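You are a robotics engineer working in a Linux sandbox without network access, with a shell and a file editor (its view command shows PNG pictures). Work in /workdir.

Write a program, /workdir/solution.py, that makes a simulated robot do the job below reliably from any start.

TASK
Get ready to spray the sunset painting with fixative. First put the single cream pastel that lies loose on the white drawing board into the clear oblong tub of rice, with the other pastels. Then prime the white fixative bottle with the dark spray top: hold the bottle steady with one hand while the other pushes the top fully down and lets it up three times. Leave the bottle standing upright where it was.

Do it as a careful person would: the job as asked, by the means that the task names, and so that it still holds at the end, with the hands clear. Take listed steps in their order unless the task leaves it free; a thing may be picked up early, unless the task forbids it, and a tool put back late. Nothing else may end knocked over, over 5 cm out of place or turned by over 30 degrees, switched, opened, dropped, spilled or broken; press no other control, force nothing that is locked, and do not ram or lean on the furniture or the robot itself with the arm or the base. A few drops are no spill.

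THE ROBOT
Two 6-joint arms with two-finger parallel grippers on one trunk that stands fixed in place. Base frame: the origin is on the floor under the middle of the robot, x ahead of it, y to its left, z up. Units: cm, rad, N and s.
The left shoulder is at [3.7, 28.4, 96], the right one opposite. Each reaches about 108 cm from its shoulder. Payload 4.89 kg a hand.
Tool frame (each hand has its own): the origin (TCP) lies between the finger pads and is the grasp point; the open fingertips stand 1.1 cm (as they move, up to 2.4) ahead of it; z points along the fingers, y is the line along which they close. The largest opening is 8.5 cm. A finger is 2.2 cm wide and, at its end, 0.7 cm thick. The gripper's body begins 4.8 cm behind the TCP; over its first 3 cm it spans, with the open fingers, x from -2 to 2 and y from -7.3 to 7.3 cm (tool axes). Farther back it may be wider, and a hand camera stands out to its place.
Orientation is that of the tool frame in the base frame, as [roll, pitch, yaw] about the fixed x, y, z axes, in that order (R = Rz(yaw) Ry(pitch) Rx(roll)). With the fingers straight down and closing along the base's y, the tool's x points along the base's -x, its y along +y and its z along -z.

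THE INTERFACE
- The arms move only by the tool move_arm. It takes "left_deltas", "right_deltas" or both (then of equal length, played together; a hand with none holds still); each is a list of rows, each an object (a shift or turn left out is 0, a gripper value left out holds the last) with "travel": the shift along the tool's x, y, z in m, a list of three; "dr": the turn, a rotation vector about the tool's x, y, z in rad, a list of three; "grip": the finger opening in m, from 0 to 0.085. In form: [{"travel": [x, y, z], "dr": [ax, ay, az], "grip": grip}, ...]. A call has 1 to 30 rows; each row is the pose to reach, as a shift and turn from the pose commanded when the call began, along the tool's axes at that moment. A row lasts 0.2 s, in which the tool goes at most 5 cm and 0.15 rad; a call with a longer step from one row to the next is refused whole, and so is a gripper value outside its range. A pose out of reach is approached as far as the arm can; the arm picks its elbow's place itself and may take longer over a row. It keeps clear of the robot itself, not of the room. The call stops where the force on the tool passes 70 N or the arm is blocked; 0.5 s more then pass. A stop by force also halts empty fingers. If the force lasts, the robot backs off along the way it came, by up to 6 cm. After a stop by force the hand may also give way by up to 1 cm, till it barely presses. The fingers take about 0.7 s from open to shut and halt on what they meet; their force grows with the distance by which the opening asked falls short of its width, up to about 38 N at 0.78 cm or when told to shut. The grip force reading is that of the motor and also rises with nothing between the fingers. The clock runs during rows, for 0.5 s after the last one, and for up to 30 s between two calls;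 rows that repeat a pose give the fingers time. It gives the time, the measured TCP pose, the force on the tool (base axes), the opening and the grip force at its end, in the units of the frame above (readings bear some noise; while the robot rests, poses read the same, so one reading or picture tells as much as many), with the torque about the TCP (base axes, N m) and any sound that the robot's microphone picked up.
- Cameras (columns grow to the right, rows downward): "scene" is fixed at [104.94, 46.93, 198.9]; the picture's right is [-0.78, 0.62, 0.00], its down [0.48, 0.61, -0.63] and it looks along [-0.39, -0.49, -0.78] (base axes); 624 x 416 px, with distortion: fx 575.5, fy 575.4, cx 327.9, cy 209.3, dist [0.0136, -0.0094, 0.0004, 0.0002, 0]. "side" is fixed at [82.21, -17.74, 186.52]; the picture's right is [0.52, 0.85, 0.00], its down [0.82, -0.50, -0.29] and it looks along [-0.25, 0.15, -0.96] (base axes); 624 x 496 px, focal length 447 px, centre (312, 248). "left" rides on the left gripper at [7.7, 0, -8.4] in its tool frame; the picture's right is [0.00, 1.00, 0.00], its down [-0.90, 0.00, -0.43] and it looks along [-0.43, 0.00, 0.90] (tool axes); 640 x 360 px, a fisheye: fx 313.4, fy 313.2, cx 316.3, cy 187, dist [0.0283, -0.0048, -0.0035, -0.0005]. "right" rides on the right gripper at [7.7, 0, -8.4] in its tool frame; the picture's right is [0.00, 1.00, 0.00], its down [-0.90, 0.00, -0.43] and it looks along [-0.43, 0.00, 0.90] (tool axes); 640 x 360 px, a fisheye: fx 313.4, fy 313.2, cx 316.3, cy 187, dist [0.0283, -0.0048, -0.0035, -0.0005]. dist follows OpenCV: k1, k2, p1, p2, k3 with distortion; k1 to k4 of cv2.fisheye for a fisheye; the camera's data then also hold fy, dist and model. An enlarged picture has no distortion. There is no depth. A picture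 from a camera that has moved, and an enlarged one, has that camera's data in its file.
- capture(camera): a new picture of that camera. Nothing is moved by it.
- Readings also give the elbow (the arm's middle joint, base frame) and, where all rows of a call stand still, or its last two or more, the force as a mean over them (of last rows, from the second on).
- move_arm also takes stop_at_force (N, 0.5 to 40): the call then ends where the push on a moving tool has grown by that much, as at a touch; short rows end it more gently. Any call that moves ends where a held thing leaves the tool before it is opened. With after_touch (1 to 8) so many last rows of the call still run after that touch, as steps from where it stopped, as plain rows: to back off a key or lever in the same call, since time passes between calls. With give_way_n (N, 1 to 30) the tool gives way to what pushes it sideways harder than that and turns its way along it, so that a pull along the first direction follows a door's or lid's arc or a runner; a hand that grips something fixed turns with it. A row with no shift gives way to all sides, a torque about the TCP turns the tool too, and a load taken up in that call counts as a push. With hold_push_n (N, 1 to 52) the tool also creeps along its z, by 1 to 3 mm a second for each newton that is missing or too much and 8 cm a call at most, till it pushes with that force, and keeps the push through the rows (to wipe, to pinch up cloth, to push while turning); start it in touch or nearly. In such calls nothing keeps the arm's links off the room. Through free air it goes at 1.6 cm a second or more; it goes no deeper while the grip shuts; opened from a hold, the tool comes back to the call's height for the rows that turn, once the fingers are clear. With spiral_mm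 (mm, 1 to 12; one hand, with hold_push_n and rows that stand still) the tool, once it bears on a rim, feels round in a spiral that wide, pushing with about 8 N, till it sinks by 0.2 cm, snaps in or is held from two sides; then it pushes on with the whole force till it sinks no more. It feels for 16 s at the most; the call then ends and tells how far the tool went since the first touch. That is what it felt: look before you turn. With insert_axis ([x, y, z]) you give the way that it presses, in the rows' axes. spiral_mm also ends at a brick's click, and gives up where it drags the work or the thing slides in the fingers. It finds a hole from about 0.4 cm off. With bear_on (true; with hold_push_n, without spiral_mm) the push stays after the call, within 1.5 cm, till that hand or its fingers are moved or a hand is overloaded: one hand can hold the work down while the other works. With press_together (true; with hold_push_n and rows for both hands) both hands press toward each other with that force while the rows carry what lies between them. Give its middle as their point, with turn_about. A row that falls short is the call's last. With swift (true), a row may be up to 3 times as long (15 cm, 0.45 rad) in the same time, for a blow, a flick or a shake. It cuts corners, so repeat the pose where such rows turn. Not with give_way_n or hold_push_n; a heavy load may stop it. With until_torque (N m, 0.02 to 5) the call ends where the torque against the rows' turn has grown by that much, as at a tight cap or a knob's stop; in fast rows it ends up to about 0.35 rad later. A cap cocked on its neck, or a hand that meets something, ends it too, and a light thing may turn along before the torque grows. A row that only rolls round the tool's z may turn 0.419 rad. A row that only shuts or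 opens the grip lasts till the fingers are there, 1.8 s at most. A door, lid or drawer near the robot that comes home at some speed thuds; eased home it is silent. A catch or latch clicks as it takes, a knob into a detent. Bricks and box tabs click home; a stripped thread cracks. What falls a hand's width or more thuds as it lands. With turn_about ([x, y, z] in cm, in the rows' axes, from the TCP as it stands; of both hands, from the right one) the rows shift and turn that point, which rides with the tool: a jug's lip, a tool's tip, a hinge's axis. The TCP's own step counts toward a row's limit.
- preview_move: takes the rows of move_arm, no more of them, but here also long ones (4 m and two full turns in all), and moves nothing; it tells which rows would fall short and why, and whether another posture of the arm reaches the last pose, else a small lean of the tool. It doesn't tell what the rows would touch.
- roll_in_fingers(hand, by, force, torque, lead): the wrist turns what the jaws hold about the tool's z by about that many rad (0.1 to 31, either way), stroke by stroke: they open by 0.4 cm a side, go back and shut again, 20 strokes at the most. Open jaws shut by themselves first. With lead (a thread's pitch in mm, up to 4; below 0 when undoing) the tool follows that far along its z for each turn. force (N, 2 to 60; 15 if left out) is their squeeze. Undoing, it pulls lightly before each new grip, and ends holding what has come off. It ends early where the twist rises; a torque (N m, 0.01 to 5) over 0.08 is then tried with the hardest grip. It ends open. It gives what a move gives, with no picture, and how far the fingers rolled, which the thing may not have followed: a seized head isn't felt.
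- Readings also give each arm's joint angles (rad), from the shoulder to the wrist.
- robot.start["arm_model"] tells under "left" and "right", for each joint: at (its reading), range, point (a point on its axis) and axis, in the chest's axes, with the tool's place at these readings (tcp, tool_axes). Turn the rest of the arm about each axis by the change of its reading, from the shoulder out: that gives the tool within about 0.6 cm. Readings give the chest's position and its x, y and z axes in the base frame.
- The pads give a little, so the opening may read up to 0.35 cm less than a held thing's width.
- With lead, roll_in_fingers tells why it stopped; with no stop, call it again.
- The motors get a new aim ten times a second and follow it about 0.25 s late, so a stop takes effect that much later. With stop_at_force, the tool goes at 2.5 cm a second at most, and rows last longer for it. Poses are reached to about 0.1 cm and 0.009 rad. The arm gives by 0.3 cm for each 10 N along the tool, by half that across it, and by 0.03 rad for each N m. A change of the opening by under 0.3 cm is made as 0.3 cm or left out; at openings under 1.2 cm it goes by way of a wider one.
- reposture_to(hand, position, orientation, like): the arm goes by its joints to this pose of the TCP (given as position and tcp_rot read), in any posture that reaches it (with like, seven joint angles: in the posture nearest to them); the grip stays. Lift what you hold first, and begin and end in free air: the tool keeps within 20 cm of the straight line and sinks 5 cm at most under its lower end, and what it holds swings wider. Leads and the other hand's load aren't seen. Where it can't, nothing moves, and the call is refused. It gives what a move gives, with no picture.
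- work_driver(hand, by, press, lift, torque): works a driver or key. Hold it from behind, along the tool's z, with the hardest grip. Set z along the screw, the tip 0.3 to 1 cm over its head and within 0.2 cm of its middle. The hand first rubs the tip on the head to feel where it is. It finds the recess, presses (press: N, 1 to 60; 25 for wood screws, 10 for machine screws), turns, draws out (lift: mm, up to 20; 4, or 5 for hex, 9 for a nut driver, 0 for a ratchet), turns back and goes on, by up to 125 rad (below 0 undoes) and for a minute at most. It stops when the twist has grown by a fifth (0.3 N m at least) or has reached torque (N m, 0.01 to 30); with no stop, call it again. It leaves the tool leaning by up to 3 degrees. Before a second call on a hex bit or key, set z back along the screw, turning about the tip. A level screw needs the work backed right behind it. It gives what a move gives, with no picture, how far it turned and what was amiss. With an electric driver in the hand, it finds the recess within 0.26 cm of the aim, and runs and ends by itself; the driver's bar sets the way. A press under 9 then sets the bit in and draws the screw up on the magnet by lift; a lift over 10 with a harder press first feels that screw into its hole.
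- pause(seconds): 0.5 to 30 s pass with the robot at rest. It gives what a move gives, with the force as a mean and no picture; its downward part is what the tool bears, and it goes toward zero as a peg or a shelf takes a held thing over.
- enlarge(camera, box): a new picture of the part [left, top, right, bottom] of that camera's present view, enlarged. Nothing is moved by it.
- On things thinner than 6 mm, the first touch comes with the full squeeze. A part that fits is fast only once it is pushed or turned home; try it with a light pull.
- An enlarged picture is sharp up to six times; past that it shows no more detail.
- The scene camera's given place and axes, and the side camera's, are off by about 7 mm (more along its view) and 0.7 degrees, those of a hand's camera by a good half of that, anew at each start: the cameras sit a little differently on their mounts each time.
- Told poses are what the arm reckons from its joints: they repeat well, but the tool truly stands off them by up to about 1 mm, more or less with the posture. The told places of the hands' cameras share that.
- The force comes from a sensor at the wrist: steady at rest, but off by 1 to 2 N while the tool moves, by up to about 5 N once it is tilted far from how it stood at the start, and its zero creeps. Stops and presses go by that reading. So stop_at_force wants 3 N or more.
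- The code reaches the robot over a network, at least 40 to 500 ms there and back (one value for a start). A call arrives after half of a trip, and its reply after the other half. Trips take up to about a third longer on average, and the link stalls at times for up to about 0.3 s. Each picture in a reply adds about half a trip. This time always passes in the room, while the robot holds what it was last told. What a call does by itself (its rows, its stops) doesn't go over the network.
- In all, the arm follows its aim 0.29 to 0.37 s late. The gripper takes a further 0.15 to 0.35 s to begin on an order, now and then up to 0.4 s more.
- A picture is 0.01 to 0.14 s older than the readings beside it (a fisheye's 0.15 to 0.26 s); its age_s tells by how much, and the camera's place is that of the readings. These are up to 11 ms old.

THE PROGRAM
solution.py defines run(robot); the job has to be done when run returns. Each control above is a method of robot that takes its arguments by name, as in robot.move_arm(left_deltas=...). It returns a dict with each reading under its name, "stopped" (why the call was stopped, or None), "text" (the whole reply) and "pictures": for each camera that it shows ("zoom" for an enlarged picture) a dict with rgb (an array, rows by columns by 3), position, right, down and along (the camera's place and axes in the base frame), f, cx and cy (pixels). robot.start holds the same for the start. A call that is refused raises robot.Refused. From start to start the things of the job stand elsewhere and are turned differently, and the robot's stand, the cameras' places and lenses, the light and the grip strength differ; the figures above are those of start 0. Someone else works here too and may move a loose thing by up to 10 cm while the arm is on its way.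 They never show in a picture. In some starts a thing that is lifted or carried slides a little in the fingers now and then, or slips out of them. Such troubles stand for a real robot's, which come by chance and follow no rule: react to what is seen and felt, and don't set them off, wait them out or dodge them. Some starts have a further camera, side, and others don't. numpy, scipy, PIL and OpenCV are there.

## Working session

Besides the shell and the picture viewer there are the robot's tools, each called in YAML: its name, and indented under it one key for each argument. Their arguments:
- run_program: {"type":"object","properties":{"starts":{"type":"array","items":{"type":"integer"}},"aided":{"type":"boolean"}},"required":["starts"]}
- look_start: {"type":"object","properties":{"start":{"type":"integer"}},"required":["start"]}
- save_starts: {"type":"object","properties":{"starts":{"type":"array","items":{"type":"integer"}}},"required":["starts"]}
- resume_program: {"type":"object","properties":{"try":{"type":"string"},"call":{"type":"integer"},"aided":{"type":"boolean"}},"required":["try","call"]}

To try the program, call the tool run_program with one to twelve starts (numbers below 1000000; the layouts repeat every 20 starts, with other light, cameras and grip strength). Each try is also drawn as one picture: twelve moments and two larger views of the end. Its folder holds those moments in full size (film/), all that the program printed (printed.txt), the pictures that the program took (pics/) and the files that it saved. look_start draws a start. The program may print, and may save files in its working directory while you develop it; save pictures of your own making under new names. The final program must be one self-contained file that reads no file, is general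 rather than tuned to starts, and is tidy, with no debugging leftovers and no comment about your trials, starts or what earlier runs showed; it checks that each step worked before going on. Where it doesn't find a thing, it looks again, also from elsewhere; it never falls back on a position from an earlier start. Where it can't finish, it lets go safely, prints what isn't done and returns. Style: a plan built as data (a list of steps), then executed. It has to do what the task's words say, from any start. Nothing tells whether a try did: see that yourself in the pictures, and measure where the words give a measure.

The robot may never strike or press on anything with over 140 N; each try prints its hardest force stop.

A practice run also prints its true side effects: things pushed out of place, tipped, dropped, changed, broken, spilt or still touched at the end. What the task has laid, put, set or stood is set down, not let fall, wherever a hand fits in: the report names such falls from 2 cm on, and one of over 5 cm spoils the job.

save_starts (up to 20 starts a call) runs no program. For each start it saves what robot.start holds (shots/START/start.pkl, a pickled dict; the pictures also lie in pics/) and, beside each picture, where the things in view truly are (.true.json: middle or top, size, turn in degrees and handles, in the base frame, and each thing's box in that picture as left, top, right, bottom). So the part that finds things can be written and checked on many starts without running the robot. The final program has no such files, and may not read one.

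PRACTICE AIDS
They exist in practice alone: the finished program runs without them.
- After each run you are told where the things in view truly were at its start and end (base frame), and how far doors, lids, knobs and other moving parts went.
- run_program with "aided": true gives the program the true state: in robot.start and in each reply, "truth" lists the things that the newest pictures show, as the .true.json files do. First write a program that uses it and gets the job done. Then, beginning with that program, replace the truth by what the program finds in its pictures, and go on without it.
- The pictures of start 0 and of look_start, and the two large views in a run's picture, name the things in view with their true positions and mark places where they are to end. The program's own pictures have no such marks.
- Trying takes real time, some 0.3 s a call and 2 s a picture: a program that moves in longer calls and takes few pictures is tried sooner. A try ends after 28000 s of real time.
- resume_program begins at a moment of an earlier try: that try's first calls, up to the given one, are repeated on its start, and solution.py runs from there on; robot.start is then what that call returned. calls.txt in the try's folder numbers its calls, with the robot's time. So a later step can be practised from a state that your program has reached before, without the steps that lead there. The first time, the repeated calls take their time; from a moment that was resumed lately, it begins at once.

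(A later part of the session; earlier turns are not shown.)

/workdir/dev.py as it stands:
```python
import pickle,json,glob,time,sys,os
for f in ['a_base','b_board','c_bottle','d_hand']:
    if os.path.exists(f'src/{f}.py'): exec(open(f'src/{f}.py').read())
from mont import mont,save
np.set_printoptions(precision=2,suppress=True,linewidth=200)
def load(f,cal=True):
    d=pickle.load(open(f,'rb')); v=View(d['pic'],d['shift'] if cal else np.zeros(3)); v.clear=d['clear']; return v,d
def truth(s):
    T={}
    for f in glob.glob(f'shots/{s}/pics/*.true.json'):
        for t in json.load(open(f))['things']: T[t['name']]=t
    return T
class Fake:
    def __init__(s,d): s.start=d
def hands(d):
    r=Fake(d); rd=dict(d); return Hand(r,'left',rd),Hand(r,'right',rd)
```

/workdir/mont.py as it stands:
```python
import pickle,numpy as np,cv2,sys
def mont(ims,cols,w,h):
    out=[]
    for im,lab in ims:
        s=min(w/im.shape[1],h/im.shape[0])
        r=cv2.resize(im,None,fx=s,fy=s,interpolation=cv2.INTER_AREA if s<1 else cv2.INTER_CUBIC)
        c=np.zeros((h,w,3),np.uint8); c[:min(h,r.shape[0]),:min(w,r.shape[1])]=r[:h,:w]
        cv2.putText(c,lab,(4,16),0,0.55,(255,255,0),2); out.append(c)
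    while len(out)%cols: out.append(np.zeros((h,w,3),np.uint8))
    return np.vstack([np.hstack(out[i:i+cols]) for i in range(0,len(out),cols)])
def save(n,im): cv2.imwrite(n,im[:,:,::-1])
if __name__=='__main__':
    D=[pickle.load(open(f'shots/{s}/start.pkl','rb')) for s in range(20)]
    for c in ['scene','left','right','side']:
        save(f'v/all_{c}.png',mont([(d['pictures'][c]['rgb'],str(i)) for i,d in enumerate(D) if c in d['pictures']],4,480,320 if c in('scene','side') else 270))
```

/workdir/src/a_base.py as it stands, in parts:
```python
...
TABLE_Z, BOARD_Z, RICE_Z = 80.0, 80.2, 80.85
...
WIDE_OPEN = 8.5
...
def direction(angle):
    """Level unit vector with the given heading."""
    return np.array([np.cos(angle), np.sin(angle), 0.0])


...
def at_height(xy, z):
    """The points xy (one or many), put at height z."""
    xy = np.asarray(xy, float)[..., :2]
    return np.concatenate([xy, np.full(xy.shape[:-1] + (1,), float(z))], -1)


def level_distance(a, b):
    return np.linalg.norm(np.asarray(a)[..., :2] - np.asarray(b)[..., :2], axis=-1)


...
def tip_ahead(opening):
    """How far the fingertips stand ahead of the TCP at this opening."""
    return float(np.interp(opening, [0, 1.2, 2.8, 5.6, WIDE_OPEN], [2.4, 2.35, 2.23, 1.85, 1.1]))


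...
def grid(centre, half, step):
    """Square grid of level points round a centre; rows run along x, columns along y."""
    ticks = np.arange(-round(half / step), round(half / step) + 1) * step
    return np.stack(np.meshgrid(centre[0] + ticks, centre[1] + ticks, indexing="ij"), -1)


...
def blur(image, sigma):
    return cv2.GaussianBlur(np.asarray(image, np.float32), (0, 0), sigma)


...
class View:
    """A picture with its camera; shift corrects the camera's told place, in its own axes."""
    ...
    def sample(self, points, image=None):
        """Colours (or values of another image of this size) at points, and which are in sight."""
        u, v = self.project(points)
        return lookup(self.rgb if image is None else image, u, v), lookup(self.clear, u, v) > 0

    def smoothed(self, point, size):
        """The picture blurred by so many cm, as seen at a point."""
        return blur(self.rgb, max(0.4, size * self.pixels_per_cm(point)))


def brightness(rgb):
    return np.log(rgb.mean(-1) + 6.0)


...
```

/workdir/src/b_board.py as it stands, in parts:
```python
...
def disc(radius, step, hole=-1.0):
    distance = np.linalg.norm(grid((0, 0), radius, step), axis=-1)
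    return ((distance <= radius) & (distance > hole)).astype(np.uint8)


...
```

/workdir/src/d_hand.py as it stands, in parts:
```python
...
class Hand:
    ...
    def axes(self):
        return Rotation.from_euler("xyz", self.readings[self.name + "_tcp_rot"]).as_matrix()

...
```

View /workdir/v/a.png

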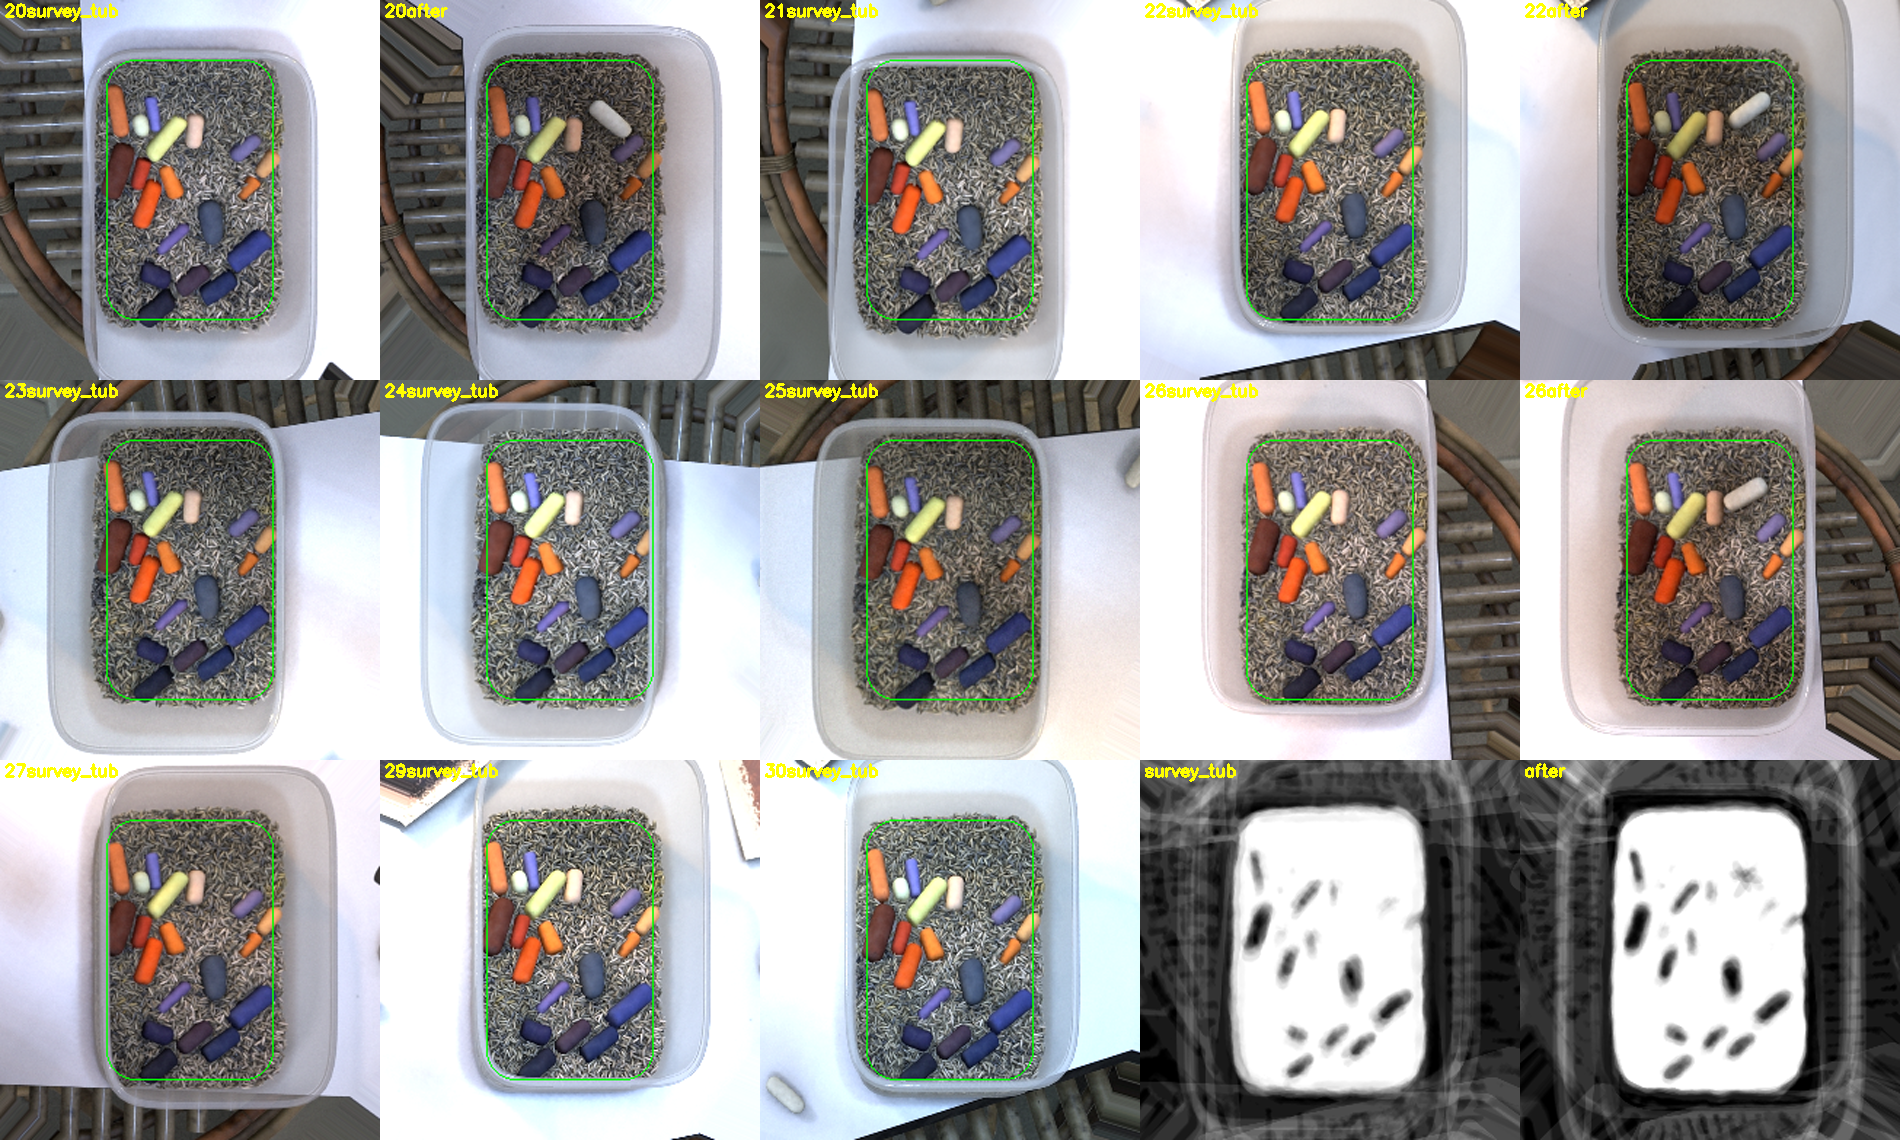

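View /workdir/v/b.png

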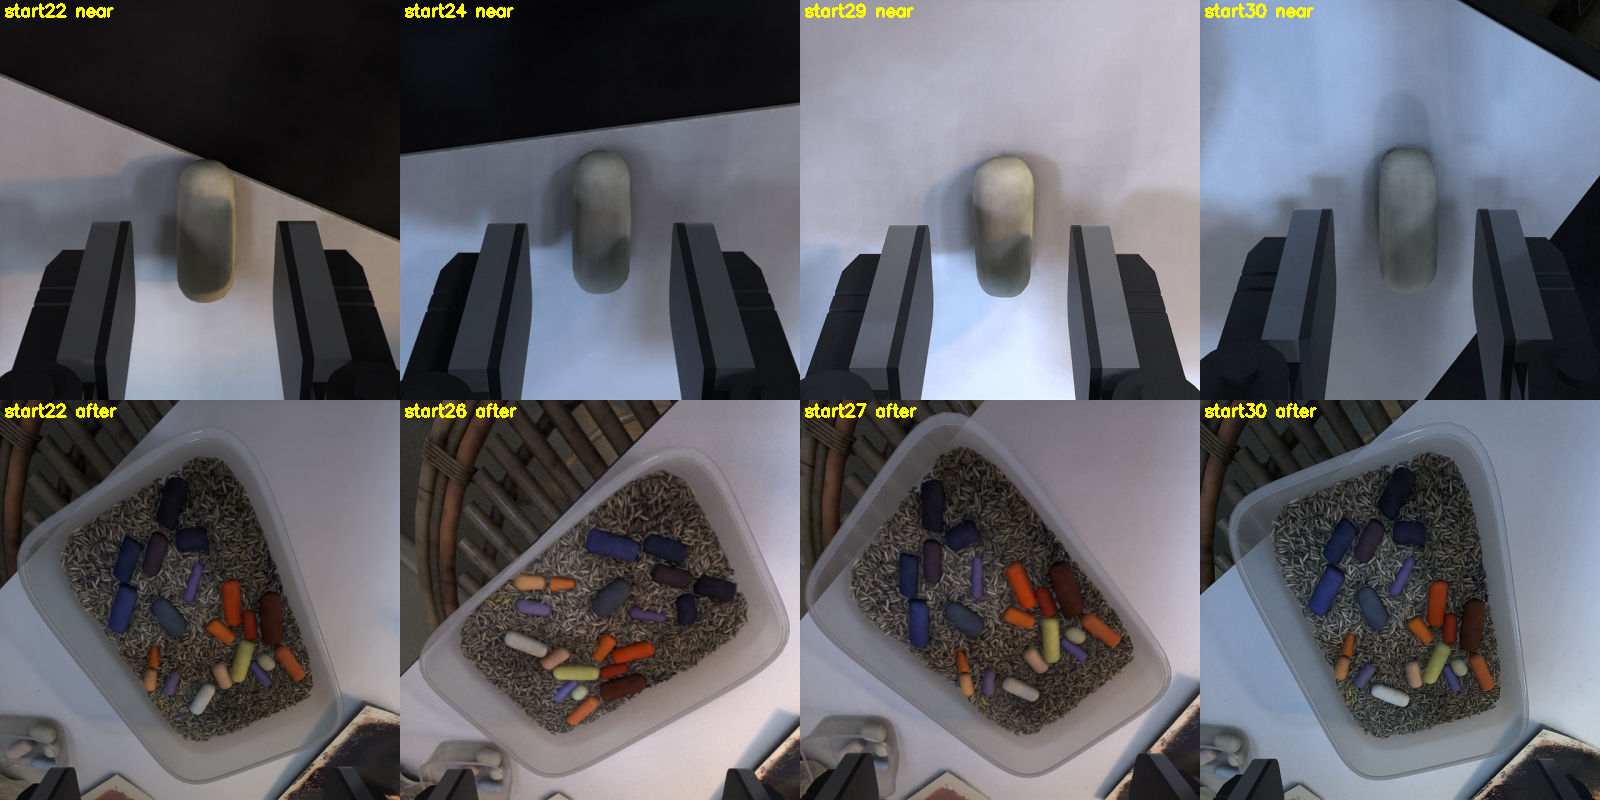

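```bash
cd /workdir && cat > t5.py <<'E'
from dev import *
spots={'yellow':(-3.4,-1.6),'peach':(-4,.4),'green':(-4.3,-3.3),'grey':(2.1,1.4),'dark':(7.9,-2.3),'plum':(6.1,0),'lilac':(3.3,-1.1),'rice1':(-7,0),'rice2':(3,-4),'rice3':(-.5,1.5),'rice4':(8,4)}
res={}
for r in sorted(glob.glob('runs/004_*')):
    v,d=load(f'{r}/after.pkl'); U=d['truth']['rice tub']; C=np.array(U['centre']); a=np.radians(U['yaw'])
    g=grid((0,0),5,.2); P=C[:2]+g[...,:1]*direction(a)[:2]*1.6+g[...,1:]*direction(a+np.pi/2)[:2]
    im=v.smoothed(C,.2)
    def f(rgb):
        R,G,B=np.moveaxis(np.log(rgb+4),-1,0); return np.stack([brightness(rgb),R-B,2*G-R-B],-1)
    ref=np.median(f(v.sample(at_height(P,RICE_Z),im)[0]).reshape(-1,3),0)
    res.setdefault('ref',[]).append(ref)
    for k,(x,y) in spots.items():
        p=at_height(C+x*direction(a)+y*direction(a+np.pi/2),81.3); res.setdefault(k,[]).append(f(v.sample(p[None],im)[0])[0]-ref)
    p=np.array(d['truth']['cream pastel']['centre'])
    if level_distance(p,C)<7: res.setdefault('cream',[]).append(f(v.sample(p[None],im)[0])[0]-ref)
for k,x in res.items(): x=np.array(x); print(k,len(x),x.min(0),np.median(x,0),x.max(0))
def cs(view, backdrop, tcp, axes):
    pad, tip, gap = WIDE_OPEN / 2, tip_ahead(WIDE_OPEN), 0.06
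    edges = [((1.1, pad + 0.1, tip), (1.1, pad + 0.6, tip), (1, 0, 1)),
             ((1.0, pad, tip), (-1.0, pad, tip), (0, -1, 1)),
             ((-1.1, pad, tip - 0.1), (-1.1, pad, tip - 1.0), (-1, -1, 0))]
    line = np.concatenate([np.linspace(a, b, 7) * (1, s, 1) for a, b, _ in edges for s in (1, -1)])
    out = np.concatenate([np.tile(n, (7, 1)) * (1, s, 1) for _, _, n in edges for s in (1, -1)])
    inner, outer = (tcp + (line + s * gap * out) @ axes.T for s in (-1, 1))
    image = blur(np.log(backdrop + 6.0), 0.7)
    best = np.zeros(3)
    for ticks in (np.linspace(-1.2, 1.2, 21), np.linspace(-0.12, 0.12, 9)):
        shifts = best + np.array(list(product(ticks, repeat=3)))
        moved = (shifts @ view.axes)[:, None]
        contrast = view.sample(outer - moved, image)[0] - view.sample(inner - moved, image)[0]
        sc=np.tanh(contrast / 0.5); i=np.argmax(sc.mean(1)); best = shifts[i]
    return best, sc[i].reshape(3,2,7).mean((0,2))
ims=[]
for r in sorted(glob.glob('runs/004_*')):
    st=pickle.load(open(f'{r}/start.pkl','rb')); L,R=hands(st)
    for h,names in((L,['strip','b0','b1','b2']),(R,['survey'])):
        bd=np.mean(h.lens['rgb'],-1); o=[cs(View(h.lens),bd,h.position,h.axes)]
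        for n in names:
            v,d=load(f'{r}/{n}.pkl',False); bd=np.maximum(bd,v.rgb.mean(-1)); o.append(cs(v,bd,d['tcp'],d['axes']))
            if r[-2:] in('27','21') and n in('strip','b0','survey'): ims.append((np.dstack([bd]*3).astype('u1'),r[-2:]+n))
        print(r[-2:],h.name[0],*[f'{a} {b.min():.2f}|' for a,b in o])
save('v/a.png',mont(ims,3,640,360))
E
python t5.py
```

```text
ref 10 [ 3.89  0.01 -0.05] [ 4.09  0.13 -0.01] [4.29 0.22 0.02]
yellow 10 [0.39 0.27 0.43] [0.68 0.32 0.45] [0.86 0.43 0.48]
peach 10 [ 0.31  0.11 -0.05] [ 0.58  0.25 -0.03] [ 0.82  0.33 -0.02]
green 10 [ 0.57 -0.09  0.16] [ 0.74 -0.01  0.17] [0.96 0.13 0.2 ]
grey 10 [-0.28 -0.5  -0.13] [-0.08 -0.36 -0.11] [ 0.16 -0.22 -0.1 ]
dark 10 [-0.99 -0.53 -0.32] [-0.7  -0.41 -0.28] [-0.44 -0.32 -0.26]
plum 10 [-0.6  -0.24 -0.44] [-0.29 -0.15 -0.41] [-0.17  0.02 -0.38]
lilac 10 [-0.05 -0.52 -0.57] [ 0.1  -0.3  -0.52] [ 0.32 -0.19 -0.42]
rice1 10 [-0.24 -0.16  0.  ] [-0.09 -0.    0.03] [0.03 0.1  0.06]
rice2 10 [-0.03 -0.03  0.02] [0.05 0.02 0.04] [0.18 0.12 0.05]
rice3 10 [-0.04  0.   -0.02] [ 0.08  0.05 -0.  ] [0.27 0.1  0.01]
rice4 10 [-0.31 -0.1   0.01] [ 0.04 -0.02  0.02] [0.28 0.12 0.03]
cream 9 [ 0.73 -0.19  0.01] [ 0.82 -0.11  0.02] [ 0.98 -0.02  0.03]
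20 l [ 0.51 -0.33  0.3 ] 0.40| [ 0.48 -0.36  0.3 ] 0.34| [ 0.42 -0.27  0.27] 0.91| [ 0.42 -0.27  0.27] 0.92| [ 0.39 -0.27  0.3 ] 0.92|
20 r [-0.33 -0.45  1.32] 0.40| [-0.36 -0.03  0.24] 0.44|
21 l [ 0.06 -0.45  0.36] 0.49| [ 0.09 -0.42  0.36] 0.50| [ 0.09 -0.48  0.33] 0.92| [ 0.09 -0.54  0.3 ] 0.92| [ 0.12 -0.51  0.36] 0.92|
21 r [-0.48 -0.09  0.69] 0.47| [-0.45 -0.06  0.63] 0.35|
22 l [-0.48  0.   -0.75] 0.07| [-0.18  0.39 -0.09] 0.37| [-0.21  0.15 -0.03] 0.90| [-0.24  0.15 -0.06] 0.89| [-0.21  0.12  0.  ] 0.88|
22 r [ 0.03 -1.14  1.32] 0.31| [ 0.06 -0.33 -0.24] 0.71|
23 l [0.24 0.39 0.48] 0.43| [0.24 0.39 0.42] 0.58| [0.21 0.45 0.42] 0.88| [0.21 0.45 0.42] 0.90| [0.24 0.42 0.42] 0.88|
23 r [ 0.18 -0.6  -0.48] 0.31| [0.   0.27 0.48] 0.74|
24 l [ 0.15 -0.12  0.3 ] 0.25| [ 0.09 -0.12  0.27] 0.58| [ 0.12 -0.06  0.18] 0.91| [ 0.15 -0.06  0.18] 0.91| [ 0.12 -0.06  0.21] 0.91|
24 r [ 0.06 -0.21  0.93] 0.41| [ 0.03 -0.24  0.87] 0.44|
25 l [-0.33 -0.39  0.12] 0.43| [-0.36 -0.39  0.03] 0.46| [-0.33 -0.36 -0.03] 0.94| [-0.33 -0.3  -0.  ] 0.94| [-0.27 -0.33  0.  ] 0.94|
25 r [ 0.   -0.69 -0.33] 0.36| [ 0.21 -0.12 -0.03] 0.47|
26 l [-0.21 -0.24  0.24] 0.47| [-0.27 -0.27  0.24] 0.55| [-0.27 -0.15  0.36] 0.88| [-0.3  -0.12  0.33] 0.92| [-0.3  -0.21  0.33] 0.91|
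26 r [ 0.3   0.03 -0.33] 0.48| [ 0.36 -0.21 -0.27] 0.79|
27 l [ 0.75 -0.63 -0.96] 0.38| [ 0.78 -0.6  -1.02] 0.62| [ 0.06 -0.27  1.11] 0.88| [ 0.06 -0.24  1.14] 0.89| [ 0.   -0.27  1.11] 0.90|
27 r [ 0.15 -0.15 -1.14] 0.32| [-0.39  0.36  0.51] 0.75|
29 l [ 0.12 -0.48 -0.45] 0.43| [ 0.06 -0.39 -0.36] 0.52| [ 0.03 -0.39 -0.42] 0.87| [ 0.06 -0.36 -0.45] 0.94| [ 0.03 -0.42 -0.45] 0.95|
29 r [ 0.36 -0.57 -0.24] 0.75| [ 0.39 -0.51 -0.27] 0.81|
30 l [0.24 0.27 0.36] 0.33| [0.18 0.21 0.24] 0.76| [0.18 0.3  0.24] 0.88| [0.18 0.24 0.18] 0.92| [0.21 0.21 0.21] 0.92|
30 r [-0.48  0.9   1.2 ] 0.38| [ 0.06  0.09 -0.51] 0.79|
```

View /workdir/v/a.png

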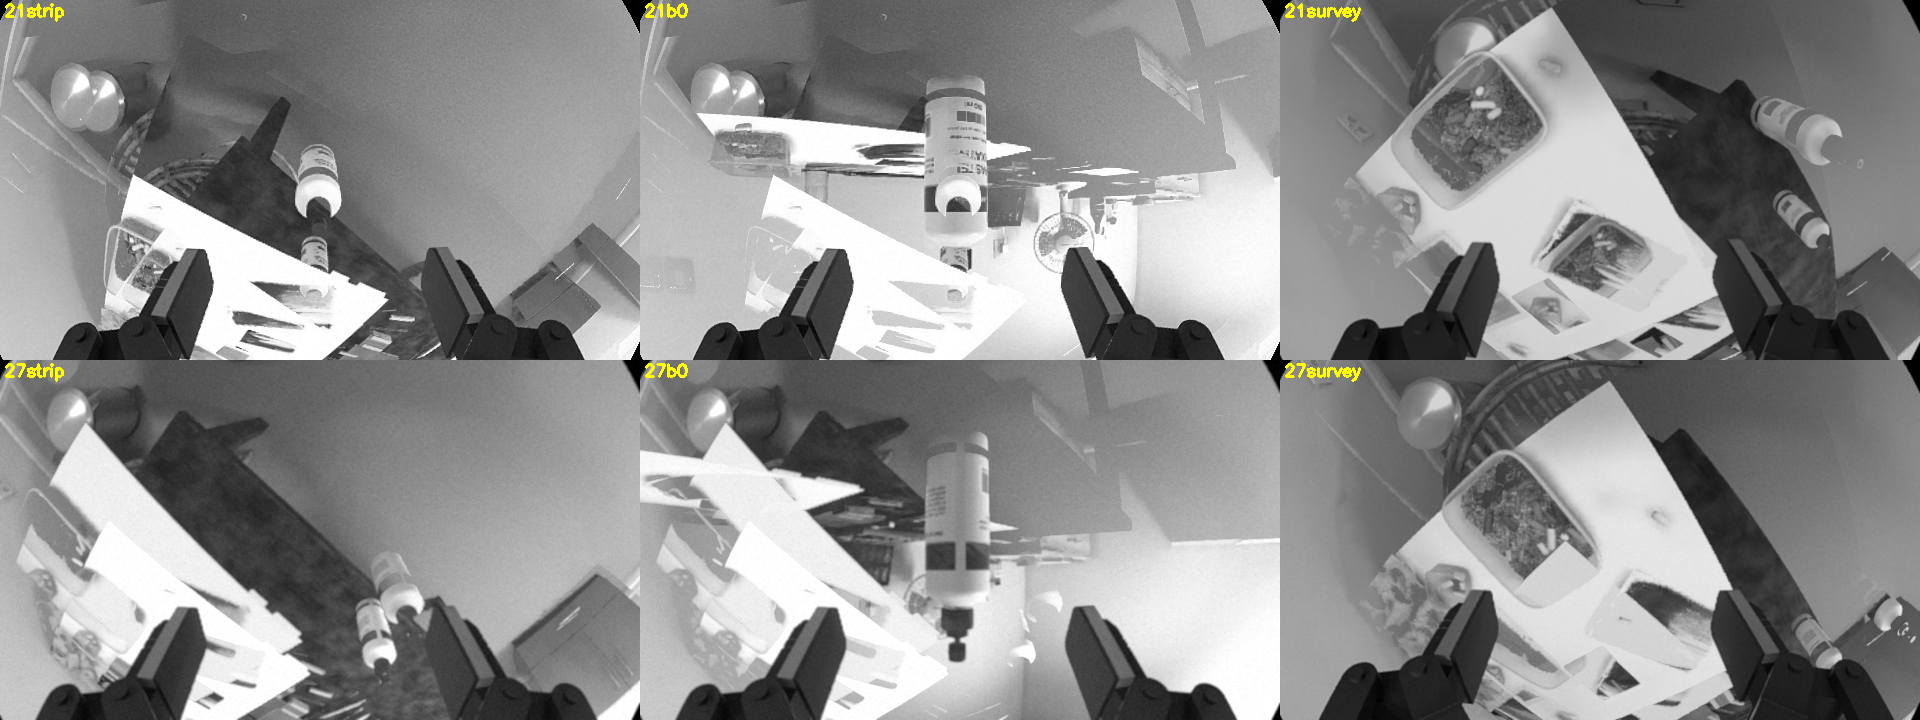

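```bash
cd /workdir && cat > t5.py <<'E'
from dev import *
ims=[]
for r in ['20','22','25','26','27','29','30','23']:
    v,d=load(f'runs/004_start{r}/survey_wide.pkl'); C=np.array(d['truth']['rice tub']['centre'][:2])+[4,4]
    plane=grid(C,24,.1); rgb,seen=v.sample(at_height(plane,80.75),v.smoothed(at_height(C,80.75),.06))
    red, green, blue = np.moveaxis(np.log(rgb + 4), -1, 0)
    light, warmth = brightness(rgb), red - blue
    tint = 2 * green - red - blue - 0.1 * warmth
    pale = seen & (light > np.percentile(brightness(v.rgb), 97) - 0.85)
    even = blur(np.abs(tint - blur(tint, 3)) + np.abs(light - blur(light, 3)) / 3, 2) < 0.016
    board = cv2.morphologyEx((pale & even).astype(np.uint8), cv2.MORPH_OPEN, disc(0.8, .1)) > 0
    if r in('20','22','25','26'):
        ims.append(((rgb*seen[...,None]).astype('u1'),r)); ims.append((np.dstack([board*255,np.clip((tint-np.median(tint[board]))*2000+80,0,255)*pale,board*0]).astype('u1'),r))
save('v/a.png',mont(ims,4,480,480))
E
python t5.py
```

```text
(no output)
```

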